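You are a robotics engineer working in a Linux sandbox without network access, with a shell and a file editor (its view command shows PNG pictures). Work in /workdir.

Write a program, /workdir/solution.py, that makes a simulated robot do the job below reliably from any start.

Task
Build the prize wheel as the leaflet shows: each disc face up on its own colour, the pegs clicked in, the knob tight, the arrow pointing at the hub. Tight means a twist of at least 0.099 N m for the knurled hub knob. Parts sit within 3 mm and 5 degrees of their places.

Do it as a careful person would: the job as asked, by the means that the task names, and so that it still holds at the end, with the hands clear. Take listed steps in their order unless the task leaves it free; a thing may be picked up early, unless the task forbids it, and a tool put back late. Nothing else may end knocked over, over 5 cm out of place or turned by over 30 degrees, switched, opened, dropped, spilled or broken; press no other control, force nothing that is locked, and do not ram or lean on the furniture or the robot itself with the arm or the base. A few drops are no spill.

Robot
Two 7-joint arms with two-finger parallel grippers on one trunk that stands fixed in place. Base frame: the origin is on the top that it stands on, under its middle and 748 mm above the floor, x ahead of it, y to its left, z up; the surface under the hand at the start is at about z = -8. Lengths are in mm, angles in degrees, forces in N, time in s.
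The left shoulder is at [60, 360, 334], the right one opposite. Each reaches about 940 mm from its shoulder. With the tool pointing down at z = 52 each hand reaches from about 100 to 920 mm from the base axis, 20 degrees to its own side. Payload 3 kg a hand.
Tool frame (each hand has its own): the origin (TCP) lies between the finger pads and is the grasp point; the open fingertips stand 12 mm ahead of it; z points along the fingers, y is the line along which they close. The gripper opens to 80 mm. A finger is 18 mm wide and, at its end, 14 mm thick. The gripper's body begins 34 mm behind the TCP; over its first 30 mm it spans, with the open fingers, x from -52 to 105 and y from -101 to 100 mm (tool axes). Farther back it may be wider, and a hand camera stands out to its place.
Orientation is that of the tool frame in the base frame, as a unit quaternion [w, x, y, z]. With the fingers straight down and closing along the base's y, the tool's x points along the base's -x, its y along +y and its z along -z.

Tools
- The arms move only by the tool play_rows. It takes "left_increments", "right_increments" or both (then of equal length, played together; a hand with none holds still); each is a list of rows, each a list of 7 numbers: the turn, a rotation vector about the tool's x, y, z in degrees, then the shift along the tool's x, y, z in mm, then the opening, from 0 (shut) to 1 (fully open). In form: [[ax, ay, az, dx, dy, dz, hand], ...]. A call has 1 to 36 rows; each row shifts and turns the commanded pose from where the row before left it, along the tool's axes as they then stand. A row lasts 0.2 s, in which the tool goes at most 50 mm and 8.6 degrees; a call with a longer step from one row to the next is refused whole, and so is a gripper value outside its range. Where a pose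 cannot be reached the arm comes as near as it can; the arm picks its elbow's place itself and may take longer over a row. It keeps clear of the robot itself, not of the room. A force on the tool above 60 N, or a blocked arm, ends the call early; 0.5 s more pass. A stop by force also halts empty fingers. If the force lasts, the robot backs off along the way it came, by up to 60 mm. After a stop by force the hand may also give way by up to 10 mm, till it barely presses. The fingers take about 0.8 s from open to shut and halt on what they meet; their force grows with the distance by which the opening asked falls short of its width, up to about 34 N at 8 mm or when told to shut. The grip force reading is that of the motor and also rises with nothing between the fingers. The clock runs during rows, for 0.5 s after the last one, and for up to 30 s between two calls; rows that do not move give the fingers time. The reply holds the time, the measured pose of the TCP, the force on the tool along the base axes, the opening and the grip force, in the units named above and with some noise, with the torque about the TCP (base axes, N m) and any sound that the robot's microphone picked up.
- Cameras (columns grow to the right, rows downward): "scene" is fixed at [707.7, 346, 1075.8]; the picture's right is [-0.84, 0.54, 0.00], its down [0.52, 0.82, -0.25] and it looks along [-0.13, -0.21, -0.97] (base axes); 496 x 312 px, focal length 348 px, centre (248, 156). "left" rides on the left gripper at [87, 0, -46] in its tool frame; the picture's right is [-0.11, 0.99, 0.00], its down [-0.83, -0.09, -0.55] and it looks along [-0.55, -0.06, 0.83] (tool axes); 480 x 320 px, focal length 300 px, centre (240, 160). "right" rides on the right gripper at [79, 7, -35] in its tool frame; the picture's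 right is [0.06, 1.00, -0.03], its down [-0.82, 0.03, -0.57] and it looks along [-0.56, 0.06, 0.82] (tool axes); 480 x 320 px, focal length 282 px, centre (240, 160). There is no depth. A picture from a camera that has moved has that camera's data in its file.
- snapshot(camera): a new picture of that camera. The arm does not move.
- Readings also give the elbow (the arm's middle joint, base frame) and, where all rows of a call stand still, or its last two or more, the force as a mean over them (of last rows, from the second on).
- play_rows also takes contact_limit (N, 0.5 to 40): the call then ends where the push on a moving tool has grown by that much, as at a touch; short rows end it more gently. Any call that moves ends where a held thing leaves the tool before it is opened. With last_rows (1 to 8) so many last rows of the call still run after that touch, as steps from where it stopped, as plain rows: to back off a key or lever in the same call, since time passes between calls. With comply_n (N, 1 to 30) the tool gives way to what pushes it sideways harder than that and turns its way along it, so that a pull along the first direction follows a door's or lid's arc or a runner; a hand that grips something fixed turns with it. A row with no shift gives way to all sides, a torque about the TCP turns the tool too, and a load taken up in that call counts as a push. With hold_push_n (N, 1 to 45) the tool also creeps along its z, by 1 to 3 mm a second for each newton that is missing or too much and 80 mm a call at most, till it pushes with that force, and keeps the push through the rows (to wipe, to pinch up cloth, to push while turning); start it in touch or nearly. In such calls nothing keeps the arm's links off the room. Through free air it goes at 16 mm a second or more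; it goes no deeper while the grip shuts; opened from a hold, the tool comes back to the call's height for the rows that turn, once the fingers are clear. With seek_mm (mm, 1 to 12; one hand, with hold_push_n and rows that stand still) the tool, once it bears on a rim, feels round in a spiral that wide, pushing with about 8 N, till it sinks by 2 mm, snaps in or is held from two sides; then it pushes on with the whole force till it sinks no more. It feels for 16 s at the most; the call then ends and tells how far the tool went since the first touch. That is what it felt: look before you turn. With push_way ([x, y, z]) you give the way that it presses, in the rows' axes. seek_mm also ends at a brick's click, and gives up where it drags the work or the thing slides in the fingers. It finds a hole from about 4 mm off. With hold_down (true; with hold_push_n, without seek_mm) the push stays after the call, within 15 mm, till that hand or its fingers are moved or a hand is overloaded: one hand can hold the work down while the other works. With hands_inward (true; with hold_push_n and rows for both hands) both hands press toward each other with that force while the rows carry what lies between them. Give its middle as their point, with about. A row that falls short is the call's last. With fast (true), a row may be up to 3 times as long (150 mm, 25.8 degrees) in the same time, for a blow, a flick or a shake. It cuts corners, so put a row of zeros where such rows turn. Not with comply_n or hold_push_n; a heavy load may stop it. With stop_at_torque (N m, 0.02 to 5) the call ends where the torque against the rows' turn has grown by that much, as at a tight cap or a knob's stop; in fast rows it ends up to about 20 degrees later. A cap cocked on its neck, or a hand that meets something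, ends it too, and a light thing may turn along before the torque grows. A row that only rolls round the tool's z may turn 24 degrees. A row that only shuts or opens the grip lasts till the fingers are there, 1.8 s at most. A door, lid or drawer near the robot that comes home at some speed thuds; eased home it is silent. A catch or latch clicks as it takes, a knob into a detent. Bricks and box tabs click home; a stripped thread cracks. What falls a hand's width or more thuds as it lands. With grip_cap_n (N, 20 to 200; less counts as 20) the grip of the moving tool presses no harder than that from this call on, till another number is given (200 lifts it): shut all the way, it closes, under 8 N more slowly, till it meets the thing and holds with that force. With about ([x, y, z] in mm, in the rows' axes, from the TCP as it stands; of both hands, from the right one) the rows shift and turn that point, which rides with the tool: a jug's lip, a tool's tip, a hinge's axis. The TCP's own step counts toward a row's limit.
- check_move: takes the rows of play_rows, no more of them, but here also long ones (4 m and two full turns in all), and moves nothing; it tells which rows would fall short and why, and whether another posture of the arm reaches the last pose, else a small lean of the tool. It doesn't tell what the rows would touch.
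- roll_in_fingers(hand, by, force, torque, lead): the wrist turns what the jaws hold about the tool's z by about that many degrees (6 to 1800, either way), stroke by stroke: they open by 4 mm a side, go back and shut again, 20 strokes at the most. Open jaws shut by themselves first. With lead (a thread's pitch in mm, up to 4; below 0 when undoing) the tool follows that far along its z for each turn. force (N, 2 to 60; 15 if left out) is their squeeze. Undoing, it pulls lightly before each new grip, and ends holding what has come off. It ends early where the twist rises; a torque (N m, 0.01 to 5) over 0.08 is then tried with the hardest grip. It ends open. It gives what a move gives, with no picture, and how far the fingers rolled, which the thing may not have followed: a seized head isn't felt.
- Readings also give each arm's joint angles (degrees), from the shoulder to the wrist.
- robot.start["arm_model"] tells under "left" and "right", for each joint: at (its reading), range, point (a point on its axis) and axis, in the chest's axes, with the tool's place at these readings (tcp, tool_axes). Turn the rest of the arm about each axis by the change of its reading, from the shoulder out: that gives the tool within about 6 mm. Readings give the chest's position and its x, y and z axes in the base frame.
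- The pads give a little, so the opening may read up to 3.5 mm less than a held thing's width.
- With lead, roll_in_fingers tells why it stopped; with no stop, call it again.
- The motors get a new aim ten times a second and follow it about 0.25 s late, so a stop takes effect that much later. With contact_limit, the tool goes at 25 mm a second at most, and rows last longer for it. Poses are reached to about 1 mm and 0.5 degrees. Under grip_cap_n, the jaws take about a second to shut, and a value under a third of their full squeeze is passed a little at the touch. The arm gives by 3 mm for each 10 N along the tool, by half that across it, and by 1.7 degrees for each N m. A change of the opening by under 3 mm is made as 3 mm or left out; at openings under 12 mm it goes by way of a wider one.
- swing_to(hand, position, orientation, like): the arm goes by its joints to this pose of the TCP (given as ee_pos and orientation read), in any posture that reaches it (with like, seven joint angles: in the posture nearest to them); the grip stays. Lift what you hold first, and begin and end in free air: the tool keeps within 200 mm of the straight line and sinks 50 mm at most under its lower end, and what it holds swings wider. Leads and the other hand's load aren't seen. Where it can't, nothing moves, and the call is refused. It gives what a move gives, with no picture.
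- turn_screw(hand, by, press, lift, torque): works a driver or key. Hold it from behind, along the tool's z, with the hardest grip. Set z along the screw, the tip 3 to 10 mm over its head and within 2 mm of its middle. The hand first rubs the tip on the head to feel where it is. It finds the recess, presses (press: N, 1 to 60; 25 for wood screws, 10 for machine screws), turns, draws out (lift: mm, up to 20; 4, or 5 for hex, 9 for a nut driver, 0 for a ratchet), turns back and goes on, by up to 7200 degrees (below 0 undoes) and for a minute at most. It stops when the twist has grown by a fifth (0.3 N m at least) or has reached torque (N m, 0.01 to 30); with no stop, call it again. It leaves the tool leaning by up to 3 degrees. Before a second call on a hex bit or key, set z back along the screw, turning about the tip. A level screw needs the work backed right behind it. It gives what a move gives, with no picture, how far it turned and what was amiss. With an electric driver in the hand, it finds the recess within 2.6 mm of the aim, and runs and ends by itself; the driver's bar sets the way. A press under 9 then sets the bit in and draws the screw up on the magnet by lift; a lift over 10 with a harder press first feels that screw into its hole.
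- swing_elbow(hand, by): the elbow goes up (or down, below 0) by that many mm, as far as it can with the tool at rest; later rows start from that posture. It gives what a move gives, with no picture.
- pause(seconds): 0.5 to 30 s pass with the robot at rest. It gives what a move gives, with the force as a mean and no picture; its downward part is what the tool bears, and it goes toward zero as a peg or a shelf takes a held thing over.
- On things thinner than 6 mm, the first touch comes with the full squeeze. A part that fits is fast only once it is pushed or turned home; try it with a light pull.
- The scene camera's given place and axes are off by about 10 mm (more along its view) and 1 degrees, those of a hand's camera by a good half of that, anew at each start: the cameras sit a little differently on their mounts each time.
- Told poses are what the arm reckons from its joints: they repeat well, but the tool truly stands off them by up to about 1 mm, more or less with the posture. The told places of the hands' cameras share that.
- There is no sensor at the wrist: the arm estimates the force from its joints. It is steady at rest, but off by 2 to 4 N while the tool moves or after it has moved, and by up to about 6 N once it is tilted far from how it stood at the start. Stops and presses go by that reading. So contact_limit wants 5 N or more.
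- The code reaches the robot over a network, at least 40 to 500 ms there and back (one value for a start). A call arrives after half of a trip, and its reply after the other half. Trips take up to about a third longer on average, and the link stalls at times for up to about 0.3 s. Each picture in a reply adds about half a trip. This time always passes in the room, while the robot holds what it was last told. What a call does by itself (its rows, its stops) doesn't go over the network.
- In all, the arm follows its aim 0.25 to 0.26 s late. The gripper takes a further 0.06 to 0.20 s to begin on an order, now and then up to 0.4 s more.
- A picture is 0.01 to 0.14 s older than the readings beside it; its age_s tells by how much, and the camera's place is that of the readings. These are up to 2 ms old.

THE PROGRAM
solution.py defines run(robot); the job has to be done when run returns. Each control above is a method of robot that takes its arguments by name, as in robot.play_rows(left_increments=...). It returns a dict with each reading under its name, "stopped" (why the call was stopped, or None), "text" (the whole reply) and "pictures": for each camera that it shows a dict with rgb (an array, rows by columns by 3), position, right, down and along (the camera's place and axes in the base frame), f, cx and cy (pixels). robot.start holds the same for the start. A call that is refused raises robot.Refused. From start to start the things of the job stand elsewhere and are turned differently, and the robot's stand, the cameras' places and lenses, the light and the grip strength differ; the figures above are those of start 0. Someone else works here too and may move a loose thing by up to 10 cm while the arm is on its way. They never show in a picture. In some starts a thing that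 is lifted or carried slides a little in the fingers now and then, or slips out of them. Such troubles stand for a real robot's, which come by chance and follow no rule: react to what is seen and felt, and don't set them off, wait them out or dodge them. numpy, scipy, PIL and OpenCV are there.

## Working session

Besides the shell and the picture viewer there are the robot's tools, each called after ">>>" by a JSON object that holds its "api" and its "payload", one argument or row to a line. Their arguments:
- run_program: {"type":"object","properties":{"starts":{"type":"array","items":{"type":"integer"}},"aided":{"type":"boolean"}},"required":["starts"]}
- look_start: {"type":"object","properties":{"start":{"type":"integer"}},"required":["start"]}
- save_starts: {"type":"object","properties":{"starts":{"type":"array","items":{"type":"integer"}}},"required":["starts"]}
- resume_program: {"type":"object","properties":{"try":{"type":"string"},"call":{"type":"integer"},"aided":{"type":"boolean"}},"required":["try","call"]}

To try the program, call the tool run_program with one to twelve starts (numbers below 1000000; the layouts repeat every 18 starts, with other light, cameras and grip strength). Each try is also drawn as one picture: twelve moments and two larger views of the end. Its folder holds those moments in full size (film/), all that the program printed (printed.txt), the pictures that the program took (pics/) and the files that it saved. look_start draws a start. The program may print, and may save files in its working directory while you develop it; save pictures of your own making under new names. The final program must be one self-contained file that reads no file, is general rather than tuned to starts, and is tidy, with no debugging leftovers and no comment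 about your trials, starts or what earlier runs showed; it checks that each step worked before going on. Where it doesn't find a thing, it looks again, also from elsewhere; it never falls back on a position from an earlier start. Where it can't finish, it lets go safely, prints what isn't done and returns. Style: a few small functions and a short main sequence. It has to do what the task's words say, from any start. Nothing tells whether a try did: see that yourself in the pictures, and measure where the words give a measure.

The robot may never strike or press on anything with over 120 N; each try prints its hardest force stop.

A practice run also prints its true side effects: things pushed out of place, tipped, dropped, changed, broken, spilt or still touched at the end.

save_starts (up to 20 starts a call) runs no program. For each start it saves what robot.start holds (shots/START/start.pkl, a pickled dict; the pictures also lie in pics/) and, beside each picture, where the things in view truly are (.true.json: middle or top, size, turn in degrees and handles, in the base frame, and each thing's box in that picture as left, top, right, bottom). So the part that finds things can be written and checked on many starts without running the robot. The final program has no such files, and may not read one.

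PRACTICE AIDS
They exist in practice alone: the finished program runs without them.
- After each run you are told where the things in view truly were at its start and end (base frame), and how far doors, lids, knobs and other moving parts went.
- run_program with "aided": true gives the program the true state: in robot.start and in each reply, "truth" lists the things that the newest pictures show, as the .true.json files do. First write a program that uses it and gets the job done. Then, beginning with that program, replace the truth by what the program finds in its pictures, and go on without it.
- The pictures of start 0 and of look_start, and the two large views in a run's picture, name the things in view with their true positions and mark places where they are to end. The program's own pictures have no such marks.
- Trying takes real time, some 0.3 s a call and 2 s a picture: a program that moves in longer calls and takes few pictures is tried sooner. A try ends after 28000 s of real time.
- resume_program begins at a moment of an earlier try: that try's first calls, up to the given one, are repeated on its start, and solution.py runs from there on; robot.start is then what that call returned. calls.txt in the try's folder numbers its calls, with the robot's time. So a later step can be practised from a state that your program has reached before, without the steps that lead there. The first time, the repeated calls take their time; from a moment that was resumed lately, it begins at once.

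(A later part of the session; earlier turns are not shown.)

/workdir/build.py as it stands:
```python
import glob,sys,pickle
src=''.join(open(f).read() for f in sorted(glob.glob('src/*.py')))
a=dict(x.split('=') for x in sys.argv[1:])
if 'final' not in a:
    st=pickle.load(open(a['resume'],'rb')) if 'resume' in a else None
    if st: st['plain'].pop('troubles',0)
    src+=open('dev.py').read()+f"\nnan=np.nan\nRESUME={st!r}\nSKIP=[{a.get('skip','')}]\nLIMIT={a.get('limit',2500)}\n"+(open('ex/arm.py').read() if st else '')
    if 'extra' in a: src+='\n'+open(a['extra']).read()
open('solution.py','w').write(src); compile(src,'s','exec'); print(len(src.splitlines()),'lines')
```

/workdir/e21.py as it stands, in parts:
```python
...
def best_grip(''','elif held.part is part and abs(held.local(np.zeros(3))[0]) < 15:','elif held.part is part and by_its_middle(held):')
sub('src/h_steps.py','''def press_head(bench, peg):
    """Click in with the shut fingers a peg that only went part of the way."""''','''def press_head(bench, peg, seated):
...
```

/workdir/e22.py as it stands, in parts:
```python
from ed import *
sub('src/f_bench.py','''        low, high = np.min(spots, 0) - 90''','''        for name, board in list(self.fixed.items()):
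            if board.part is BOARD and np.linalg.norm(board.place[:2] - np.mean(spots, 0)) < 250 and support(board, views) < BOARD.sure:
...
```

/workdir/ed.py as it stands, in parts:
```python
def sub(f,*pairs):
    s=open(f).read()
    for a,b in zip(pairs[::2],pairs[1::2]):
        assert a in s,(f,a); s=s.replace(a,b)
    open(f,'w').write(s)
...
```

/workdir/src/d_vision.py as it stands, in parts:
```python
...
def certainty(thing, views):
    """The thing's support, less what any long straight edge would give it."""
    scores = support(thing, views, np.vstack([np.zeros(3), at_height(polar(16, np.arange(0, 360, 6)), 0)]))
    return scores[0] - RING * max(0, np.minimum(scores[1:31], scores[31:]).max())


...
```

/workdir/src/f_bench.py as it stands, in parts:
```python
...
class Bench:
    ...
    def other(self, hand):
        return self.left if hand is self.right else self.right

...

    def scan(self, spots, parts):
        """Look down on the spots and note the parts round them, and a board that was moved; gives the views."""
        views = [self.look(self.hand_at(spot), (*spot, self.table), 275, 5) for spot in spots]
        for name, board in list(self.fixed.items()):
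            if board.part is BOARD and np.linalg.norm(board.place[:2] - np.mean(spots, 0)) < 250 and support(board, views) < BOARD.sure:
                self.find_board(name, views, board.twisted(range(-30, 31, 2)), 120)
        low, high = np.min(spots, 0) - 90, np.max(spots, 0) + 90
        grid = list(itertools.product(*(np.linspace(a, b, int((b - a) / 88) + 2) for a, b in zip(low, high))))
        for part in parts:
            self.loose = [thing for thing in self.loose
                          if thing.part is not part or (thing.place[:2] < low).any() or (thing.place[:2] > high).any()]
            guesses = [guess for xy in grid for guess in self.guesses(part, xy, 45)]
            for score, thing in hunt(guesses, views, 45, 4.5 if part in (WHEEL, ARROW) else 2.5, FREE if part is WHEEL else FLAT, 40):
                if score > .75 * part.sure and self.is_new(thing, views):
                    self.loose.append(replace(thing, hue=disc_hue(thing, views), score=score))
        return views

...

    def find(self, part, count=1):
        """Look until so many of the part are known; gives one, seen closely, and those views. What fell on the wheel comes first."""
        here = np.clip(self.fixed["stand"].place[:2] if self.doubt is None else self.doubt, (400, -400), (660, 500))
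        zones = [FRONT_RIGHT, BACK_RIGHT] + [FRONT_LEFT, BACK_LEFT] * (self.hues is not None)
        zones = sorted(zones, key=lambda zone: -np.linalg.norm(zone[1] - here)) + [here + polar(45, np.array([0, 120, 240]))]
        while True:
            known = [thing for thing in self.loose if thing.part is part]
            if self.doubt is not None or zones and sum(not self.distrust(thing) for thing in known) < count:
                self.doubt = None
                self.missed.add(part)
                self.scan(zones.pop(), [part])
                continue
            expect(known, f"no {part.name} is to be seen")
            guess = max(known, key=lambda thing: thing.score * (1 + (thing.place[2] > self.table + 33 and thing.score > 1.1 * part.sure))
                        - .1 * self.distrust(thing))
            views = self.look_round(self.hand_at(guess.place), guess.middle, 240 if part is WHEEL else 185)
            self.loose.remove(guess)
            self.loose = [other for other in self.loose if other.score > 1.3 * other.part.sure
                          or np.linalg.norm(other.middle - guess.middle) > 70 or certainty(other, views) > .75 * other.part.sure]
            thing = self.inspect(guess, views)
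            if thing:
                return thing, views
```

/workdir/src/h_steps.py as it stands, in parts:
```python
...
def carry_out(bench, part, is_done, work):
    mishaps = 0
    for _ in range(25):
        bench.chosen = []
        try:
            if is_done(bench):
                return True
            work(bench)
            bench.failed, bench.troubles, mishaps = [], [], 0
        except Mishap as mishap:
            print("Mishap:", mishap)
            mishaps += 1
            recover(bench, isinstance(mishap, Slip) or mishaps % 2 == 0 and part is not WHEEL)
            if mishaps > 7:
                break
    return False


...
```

View /tmp/m.png

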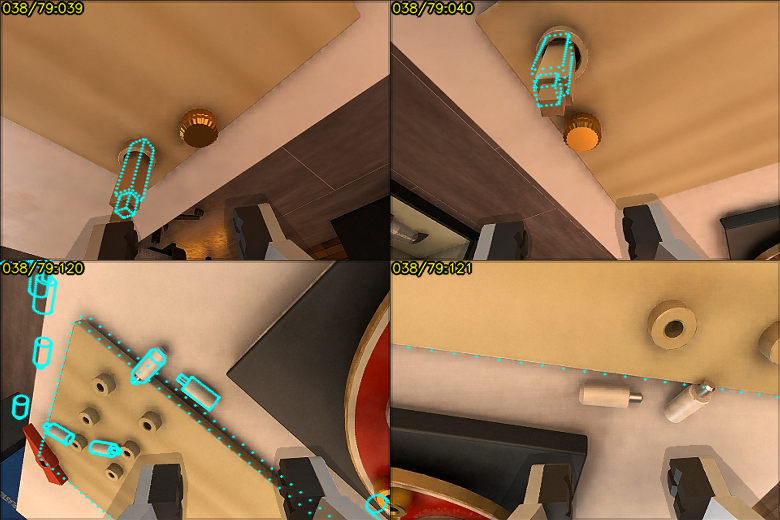

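```bash
cd /workdir && cat > e26.py <<'E'
from ed import *
sub('src/f_bench.py','''            self.loose.remove(guess)
            self.loose = [other for other in self.loose if other.score > 1.3 * other.part.sure
                          or np.linalg.norm(other.middle - guess.middle) > 70 or certainty(other, views) > .75 * other.part.sure]
''','''            self.forget_doubtful(guess, views)
''','''    def find(self, part''','''    def forget_doubtful(self, guess, views):
        """Strike off the guess, and weak finds near it that its close views don't bear out; each part's best find stays."""
        surest = {thing.part: thing for thing in sorted(self.loose, key=lambda thing: thing.score)}
        self.loose.remove(guess)
        self.loose = [thing for thing in self.loose if thing.score > 1.3 * thing.part.sure or thing is surest[thing.part]
                      or np.linalg.norm(thing.middle - guess.middle) > 70 or certainty(thing, views) > .75 * thing.part.sure]

    def find(self, part''','def scan(self, spots, parts):','def scan(self, spots, parts, slant=5):','self.table), 275, 5) for','self.table), 275, slant) for',
'self.scan(zones.pop(), [part])','self.scan(zones.pop(), [part], (15, 5, 25)[len(self.troubles) % 3])')
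sub('src/h_steps.py','''            if is_done(bench):
                return True
''','''            if is_done(bench):
                bench.loose = [thing for thing in bench.loose if thing.part is not part]
                return True
''')
E
./py e26.py; ./py chk.py '038*' | sed 's/\.0//g' | tr -d "'," | cut -c1-200; grep "force on the tool passed" runs/038*/log.txt | cut -c1-120; grep -h "INSPECT" runs/03[58]*/log.txt | awk '/None/{n++} !/None/{t++} END{print n,t}'; for r in runs/03[58]*; do echo -n "$(grep -c 'find.scan.look' $r/log.txt) "; done
```

```text
038_start79 pegs [0/8 1/8 0/8 0/8 0/8 0/8] tilts {}
    crowd [1.5 1.5 2.6 15.1] [2.3 3] peg tries 7 head 0 snaps 6 maxF 47.2
038_start80 pegs [0/9 1/9 2/9 2/9 1/9 1/9] tilts {}
    crowd [0.3 0.5 0.5 0.6] [0.8 8.1] peg tries 6 head 0 snaps 6 maxF 36
038_start81 pegs [1/8 0/7 1/8 0/8 0/8 1/8] tilts {}
    stand [(1bearing_is_on. (525 63 71)) (43knob_is_tight. (527 62 64)) (239post_stands.vi (528 60 64))]
    crowd [1.5 1.6 1.8 2.1] [3.3 3.9] peg tries 6 head 0 snaps 6 maxF 31.4
038_start82 pegs [1/8 1/8 1/8 1/8 1/8 0/8] tilts {}
    stand [(1bearing_is_on. (425 25 90)) (43knob_is_tight. (424 23 90))]
    crowd [1.1 1.1 1.2 1.2] [4 36.1] peg tries 7 head 0 snaps 6 maxF 47.4
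038_start83 pegs [1/9 1/9 0/9 1/9 0/9 1/9] tilts {}
    crowd [0.5 0.7 0.7 0.7] [0.6 0.6] peg tries 6 head 0 snaps 6 maxF 38.1
038_start84 pegs [0/8 0/8 0/8 0/8 1/8] tilts {}
    crowd [1.5 1.5 1.6 3.3] [3.4 3.7] peg tries 6 head 0 snaps 6 maxF 33.6
038_start85 pegs [1/8 0/8 0/8 1/8 0/8 1/8] tilts {}
    crowd [1 1.3 1.5 1.5] [3 3.3] peg tries 6 head 0 snaps 6 maxF 18.2
038_start86 pegs [0/8 0/8 0/9 0/8 0/8 0/8] tilts {}
    stand [(1bearing_is_on. (488 36 79)) (17bearing_is_on. (482 33 79))]
    crowd [0.4 0.4 0.5 0.6] [2.1 2.5] peg tries 6 head 0 snaps 6 maxF 20.6
runs/038_start82/log.txt:  44   71.0    r seat.seek 7 [424.2, 24.6, 28.6] F [-0.8, 0.5, -0.3] w 49.8 q [ -6 130  10  20 
107 326
27 3 3 0 6 21 6 3 69 3 27 0 0 0 0 3 
```

```bash
cd /workdir && cat smoke.sh && python3 build.py && wc -l solution.py src/*
```

```text
#!/bin/bash
cd /workdir; timeout 570 ./py fake.py $1 > /tmp/a.txt 2>&1 &
timeout 570 ./py fake.py $2 > /tmp/b.txt 2>&1; wait; for f in a b; do uniq -c /tmp/$f.txt | tail -n 14 | cut -c4-400; done
1774 lines
  1774 solution.py
   168 src/a_geom.py
    47 src/b_kin.py
   184 src/c_parts.py
   291 src/d_vision.py
   189 src/e_hand.py
   235 src/f_bench.py
   220 src/g_skills.py
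   339 src/h_steps.py
  3447 total
```

```bash
cd /workdir && cat src/a_geom.py src/b_kin.py src/c_parts.py
```

```text
import contextlib
import functools
import itertools
from dataclasses import dataclass, replace

import cv2
import numpy as np
from scipy import ndimage
from scipy.optimize import linear_sum_assignment, minimize
from scipy.spatial.transform import Rotation

X, Y, Z = np.eye(3)


class Mishap(Exception):
    """Something went wrong that another try may put right."""


class Slip(Mishap):
    """The held thing left its place between the fingers."""


def expect(condition, otherwise):
    if not condition:
        raise Mishap(otherwise)


# ---------------------------------------------------------------- geometry

def unit(v):
    return v / (np.linalg.norm(v, axis=-1, keepdims=True) + 1e-12)


def shift(*offset):
    """Poses are 4 x 4 matrices; this one only shifts."""
    pose = np.eye(4)
    pose[:3, 3] = np.hstack(offset)
    return pose


def turn(degrees):
    """The pose that only turns, by a rotation vector."""
    pose = np.eye(4)
    pose[:3, :3] = cv2.Rodrigues(np.radians(np.asarray(degrees, float)))[0]
    return pose


def turn_of(pose):
    return Rotation.from_matrix(pose[:3, :3]).as_rotvec(degrees=True)


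def inverse(pose):
    return np.linalg.inv(pose)


def moved(pose, points):
    return np.asarray(points) @ pose[:3, :3].T + pose[:3, 3]


def polar(radius, degrees):
    angle = np.radians(degrees)
    return np.stack([radius * np.cos(angle), radius * np.sin(angle)], -1)


def bearing_of(v):
    return np.degrees(np.arctan2(v[1], v[0]))


def wrapped(degrees):
    return (degrees + 180) % 360 - 180


def at_height(xy, z):
    xy = np.asarray(xy, float)
    return np.concatenate([xy, 0 * xy[..., :1] + z], -1)


class Circle:
    def __init__(self, radius, centre=(0, 0)):
        self.radius, self.centre = radius, np.array(centre, float)

    def distance(self, xy):
        return np.hypot(xy[..., 0] - self.centre[0], xy[..., 1] - self.centre[1]) - self.radius

    def rim(self, gap):
        """Points round the outline, and the outward normals there."""
        normal = polar(1, np.linspace(0, 360, int(2 * np.pi * self.radius / gap) + 2, endpoint=False))
        return self.centre + self.radius * normal, normal

    def corners(self, eye):
        """Where an upright wall on this outline shows an upright edge to the eye."""
        away = eye - self.centre
        spread = np.degrees(np.arccos(min(1, self.radius / (np.linalg.norm(away) + 1e-9))))
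        normal = polar(1, bearing_of(away) + np.array([-spread, spread]))
        return self.centre + self.radius * normal, normal


class Polygon:
    def __init__(self, points):
        self.points = np.array(points, float)
        self.sides = np.roll(self.points, -1, 0) - self.points
        self.normals = unit(self.sides)[:, ::-1] * [1, -1]

    def distance(self, xy):
        x, y = xy[..., :1] - self.points[:, 0], xy[..., 1:] - self.points[:, 1]
        dx, dy = self.sides.T
        along = np.clip((x * dx + y * dy) / (dx ** 2 + dy ** 2), 0, 1)
        gap = np.sqrt(((x - along * dx) ** 2 + (y - along * dy) ** 2).min(-1))
        crossings = (((y >= 0) != (y >= dy)) & ((x * dy - y * dx) * dy < 0)).sum(-1)
        return np.where(crossings % 2, -gap, gap)

    def rim(self, gap):
        ends = np.r_[0, np.cumsum(np.linalg.norm(self.sides, axis=1))]
        place = np.interp(np.arange(gap / 2, ends[-1], gap), ends, np.arange(len(ends)))
        side = place.astype(int)
        return self.points[side] + (place - side)[:, None] * self.sides[side], self.normals[side]

    def corners(self, eye):
        before = np.roll(self.normals, 1, 0)
        sharp = (before * self.normals).sum(1) < .3
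        return self.points[sharp], unit(before + self.normals)[sharp]


def square(side):
    return rectangle(-side / 2, side / 2, -side / 2, side / 2)


def rectangle(x0, x1, y0, y1):
    return Polygon([(x0, y0), (x1, y0), (x1, y1), (x0, y1)])


class Prism:
    """An upright piece of a part: an outline, maybe with a hole, between two heights.

    Its edges are looked for in pictures at points a gap apart; with no gap, they are not.
    Rough edges serve to find a thing, but not to measure it.
    """

    def __init__(self, outline, foot, top, hole=None, gap=None, rough=False):
        self.outline, self.foot, self.top, self.hole, self.gap, self.rough = outline, foot, top, hole, gap, rough

    def distance(self, points):
        flat = self.outline.distance(points[..., :2])
        if self.hole:
            flat = np.maximum(flat, -self.hole.distance(points[..., :2]))
        tall = np.maximum(self.foot - points[..., 2], points[..., 2] - self.top)
        return np.where(np.minimum(flat, tall) > 0, np.hypot(flat, tall), np.maximum(flat, tall))

    def skin(self, gap=6):
        """Points on its walls."""
        xy = np.vstack([self.outline.rim(gap)[0], self.outline.corners(1e3 * X[:2])[0]])
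        heights = np.linspace(self.foot, self.top, int(self.top - self.foot) // 20 + 2)
        return np.vstack([at_height(xy, z) for z in heights])

    def edges(self, eye):
        """Rows of point, tangent, outward direction and whether it is a contour to the eye."""
        rows = []
        for outline, sign in [(self.outline, 1)] + [(self.hole, -1)] * bool(self.hole):
            xy, normal = outline.rim(self.gap)
            wall_seen = ((eye[:2] - xy) * normal).sum(1) * sign > 0
            for z, up in (self.top, 1), (self.foot, -1):
                contour = wall_seen != ((eye[2] - z) * up > 0)
                rows.append(np.column_stack([at_height(xy, z), at_height(normal[:, ::-1] * [-1, 1], 0),
                                             at_height(sign * normal, up), contour]))
        heights = np.arange(self.foot + self.gap / 2, self.top, self.gap)
        for xy, normal in zip(*self.outline.corners(eye[:2])):
            rows.append(np.reshape([[*xy, z, 0, 0, 1, *normal, 0, True] for z in heights], (-1, 10)))
        return np.vstack(rows)


MARGIN = np.array([6, 6, 6, 4, 6, 6, 12])


class Joints:
    """One arm's kinematics, from the model that the robot gives."""

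    def __init__(self, model, chest):
        self.zero = np.array(model["at"])
        self.low, self.high = np.array(model["range"]).T
        self.points = moved(chest, model["point"])
        self.axes = unit(np.array(model["axis"]) @ chest[:3, :3].T)
        self.tool = chest @ shift(model["tcp"])
        self.tool[:3, :3] = chest[:3, :3] @ Rotation.from_matrix(np.transpose(model["tool_axes"])).as_matrix()

    def forward(self, angles):
        """The tool's pose, and each joint's place and axis."""
        pose, points, axes = np.eye(4), [], []
        for point, axis, angle in zip(self.points, self.axes, angles - self.zero):
            points.append(moved(pose, point))
            axes.append(pose[:3, :3] @ axis)
            step = turn(axis * angle)
            step[:3, 3] = point - step[:3, :3] @ point
            pose = pose @ step
        return pose @ self.tool, np.array(points), np.array(axes)

    def solve(self, goal, angles):
        """Joint angles near the given ones that reach the goal with the elbow up, or None."""
        angles = np.array(angles, float)
        for step in range(40):
            pose, points, axes = self.forward(angles)
            error = np.r_[(goal - pose)[:3, 3] / 5, turn_of(goal @ inverse(pose))]
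            if step > 3 and np.linalg.norm(error) < .1:
                return angles
            jacobian = np.c_[np.radians(np.cross(axes, pose[:3, 3] - points)) / 5, axes].T
            pull = np.clip(angles, self.low + 2 * MARGIN, self.high - 2 * MARGIN) - angles
            pull[2] -= .3 * angles[2] * (step < 12)
            change = pull + np.linalg.solve(jacobian.T @ jacobian + 1e-3 * np.eye(7), jacobian.T @ (error - jacobian @ pull))
            angles = np.clip(angles + change / max(1, abs(change).max() / 25), self.low + MARGIN, self.high - MARGIN)
        return None

    def strain(self, angles):
        """A cost that grows as joints near their limits and as the elbow swings aside."""
        if abs(angles[4]) > 110:
            return np.inf
        return 4 * np.exp(-np.minimum(angles - self.low, self.high - angles) / MARGIN).sum() + abs(angles[2]) / 30


# ---------------------------------------------------------------- the kit

DOWN = turn(180 * Y)


def colour(rgb):
    soft = 120 * np.log(rgb + 20)
    return 3 * soft - 2 * soft.mean(-1, keepdims=True)


def whiteness(rgb):
    return rgb.min(-1, keepdims=True)


def darkness(rgb):
    return -rgb.max(-1, keepdims=True)


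def shade(rgb):
    return np.log(rgb.sum(-1, keepdims=True) + 30)


def brassiness(rgb):
    return 150 * (rgb[..., :1] - rgb[..., 2:]) / (rgb[..., :1] + rgb[..., 2:] + 15)


def redness(rgb):
    return 150 * (rgb[..., :1] - rgb[..., 1:2]) / (rgb[..., :1] + rgb[..., 1:2] + 15)


def spun(step, full=360):
    return [turn(Z * angle) for angle in np.arange(0, full, step)]


def from_above(height, step=15, leans=(0,)):
    """Poses of the tool round an upright axis; leaning ones are raised so that the fingers reach no lower."""
    return [pose @ shift(0, 0, height + min(3, abs(lean) / 8)) @ turn(Y * lean) @ DOWN for pose in spun(step) for lean in leans]


def on_side(radius, middle, step):
    """Poses of a part that lies with its axis level."""
    return [shift(0, 0, radius) @ pose @ turn(90 * Y) @ shift(0, 0, -middle) for pose in spun(step)]


@dataclass(eq=False)
class Part:
    """A kind of thing at its nominal size.

    rests are the poses in which it can lie on a level top, falls those in which it may land besides. tone turns
    a picture into one in which the part's outline shows: a single channel in which the part is the brighter side, or colours.
    sure is the certainty from which a find counts. grips are the tool's poses that take it, across width.
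    Its colour lies within hues, and may be pale.
    """
    name: str
    prisms: list
    rests: list = (np.eye(4),)
    tone: callable = colour
    sure: float = .2
    grips: list = ()
    width: float = 0
    falls: list = ()
    pale: bool = False
    hues: tuple = (-180, 180)

    def __post_init__(self):
        self.skin = np.vstack([prism.skin() for prism in self.prisms])
        shown = np.vstack([prism.skin() for prism in self.prisms if prism.gap])
        self.middle = (shown.min(0) + shown.max(0)) / 2
        self.radius = np.linalg.norm(self.skin, axis=1).max()


@dataclass(eq=False)
class Thing:
    """A part where it is. load holds the things that sit on it; score tells how surely it was found."""
    part: Part
    pose: np.ndarray
    size: float = 1
    load: tuple = ()
    hue: float = 0
    score: float = 0
    face_down: bool = False

    @property
    def place(self):
        return self.pose[:3, 3]

    @property
    def middle(self):
        return self.at(self.part.middle)

    @property
    def skin(self):
        return self.at(self.part.skin)

    @property
    def tilt(self):
        return np.degrees(np.arccos(np.clip(self.pose[2, 2], -1, 1)))

    @property
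    def lying(self):
        return abs(self.tilt - 90) < (50 if self.part in RODS else 30)

    def at(self, points):
        return moved(self.pose, self.size * np.asarray(points))

    def frame(self, pose):
        return self.pose @ shift((self.size - 1) * pose[:3, 3]) @ pose

    def fitting(self, part, pose):
        """A thing that sits on this one at the given pose."""
        return Thing(part, self.frame(pose), self.size)

    def local(self, points):
        return (points - self.place) @ self.pose[:3, :3] / self.size

    def after(self, motion):
        return replace(self, pose=motion @ self.pose, load=tuple(thing.after(motion) for thing in self.load))

    def flipped(self):
        return replace(self, pose=self.frame(shift(2 * self.part.middle * Z) @ DOWN))

    def tipped(self, angles):
        """Turned round its middle, about the x and y axes."""
        return self.after(shift(self.middle) @ turn(at_height(angles, 0)) @ shift(-self.middle))

    def twisted(self, yaws):
        return [self.after(self.pose @ turn(Z * yaw) @ inverse(self.pose)) for yaw in yaws]

    def distance(self, points):
        local = self.local(points)
        own = [self.size * prism.distance(local) for prism in self.part.prisms]
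        return np.min(own + [thing.distance(points) for thing in self.load], 0)

    def edges(self, eye, fine):
        """The rows of Prism.edges that can be seen from there."""
        prisms = [prism for prism in self.part.prisms if prism.rough and not fine]
        prisms = prisms or [prism for prism in self.part.prisms if prism.gap and not prism.rough]
        rows = np.vstack([prism.edges(self.local(eye)) for prism in prisms])
        if self.part.tone is not colour:
            rows = rows[rows[:, 9] > 0]
        points = self.at(rows[:, :3])[:, None]
        rays = points + unit(eye - points) * np.geomspace(.6, 50, 14)[:, None]
        return rows[self.distance(rays).min(1) > -.1]


RINGS = polar(64, np.arange(0, 360, 60))
SOCKETS = polar(94, np.arange(30, 360, 60))
SPOKE = rectangle(20, 85, -.8, .8).points
CORNER = np.array([98., 98.])
ARROW_SIDE = np.vstack([(54.5, .3), polar(13, np.linspace(46, 142, 6)), (-35.7, 13)])

STAND = Part("stand", [Prism(square(240), -18, 0, gap=8), Prism(Circle(6), 0, 57), Prism(Circle(17, CORNER), 0, 12)],
             [shift(0, 0, 18) @ pose for pose in spun(2.5, 90)], darkness)
SPINDLE = Part("spindle", [Prism(Circle(6), 13, 48, gap=2), Prism(Circle(3.7), 48, 57, gap=1)], sure=.15)
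MORTISE = Part("post's socket", [Prism(Circle(17), 0, 12, square(16.6), gap=2)], spun(10, 90))
BOARD = Part("board", [Prism(rectangle(-160, 160, -120, 120), 0, 12, gap=10)], spun(2, 180))
HOLDER = Part("peg holder", [Prism(Circle(8.5), 0, 8.6, Circle(3.5), gap=2)])
WHEEL = Part("wheel", [Prism(Circle(105), -8, 0), Prism(Circle(17), 0, 28), Prism(Circle(103.8), -.01, 0, Circle(100.9), gap=6)]
             + [Prism(Circle(25.7, xy), 0, 4, Circle(22.7, xy), gap=7, rough=True) for xy in RINGS]
             + [Prism(Circle(7.2, xy), 0, 8.4) for xy in SOCKETS]
             + [Prism(Polygon(SPOKE @ polar(1, angle + np.array([0, 90]))), -.01, 0, gap=5) for angle in range(30, 360, 60)],
             [shift(0, 0, 8) @ pose for pose in spun(5, 60)], whiteness, .25, from_above(20), 34,
             [way @ shift(100 * X) @ turn(Y * tilt) @ shift(-105, 0, 8) @ pose for tilt in (10, 22) for way in spun(45) for pose in spun(7.5, 60)])
BEARING = Part("bearing", [Prism(Circle(27), 0, 12, Circle(6.4), gap=3)], sure=.3,
               grips=from_above(15), width=54, falls=on_side(27, 6, 24), pale=True)
KNOB = Part("knob", [Prism(Circle(15.7), 0, 14, gap=2), Prism(Circle(12.6), 14, 17)], tone=brassiness, sure=.27,
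            grips=from_above(14.5), width=31.4, falls=[shift(0, 0, 17) @ DOWN] + on_side(15.7, 7, 24), hues=(8, 55))
DISC = Part("disc", [Prism(Circle(21.8), 0, 14.5, gap=3)], sure=.3,
            grips=from_above(17.5, 15, range(0, 49, 12)), width=43.6, falls=on_side(21.8, 7, 24))
PEG = Part("peg", [Prism(Circle(6), -9, 16, gap=1.6), Prism(Circle(2.5), -16.6, -9, gap=1.2)],
           [shift(0, 0, 17.3), shift(0, 0, 17) @ DOWN] + on_side(6, 0, 15),
           sure=.22, grips=from_above(13), width=12, pale=True, hues=(-5, 100))
POST = Part("post", [Prism(square(16), 0, 60, gap=4), Prism(square(10), 60, 74, gap=2.5)],
            spun(10, 90), sure=.18, grips=from_above(52, 90), width=16, falls=on_side(8, 37, 8), hues=(8, 45))
ARROW = Part("arrow", [Prism(Polygon(np.vstack([ARROW_SIDE, ARROW_SIDE[::-1] * [1, -1]])), 0, 12, square(10.5), gap=3.5)],
             spun(10), redness, width=26, hues=(-12, 12),
             grips=[spot @ grip for spot in (np.eye(4), turn(20 * Z), turn(-20 * Z), shift(31, 0, 2), shift(-30, 0, 2))
                    for grip in from_above(14, 180, range(0, 49, 12))])

RODS = PEG, POST
SEATS = {DISC: [shift(xy, 0) for xy in RINGS], PEG: [turn(Z * bearing_of(xy)) @ shift(94, 0, 17.4) for xy in SOCKETS]}
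KNOB_SEAT, POST_SEAT, ARROW_SEAT = shift(0, 0, 28.7), shift(0, 0, .5), shift(0, 0, 60)
```

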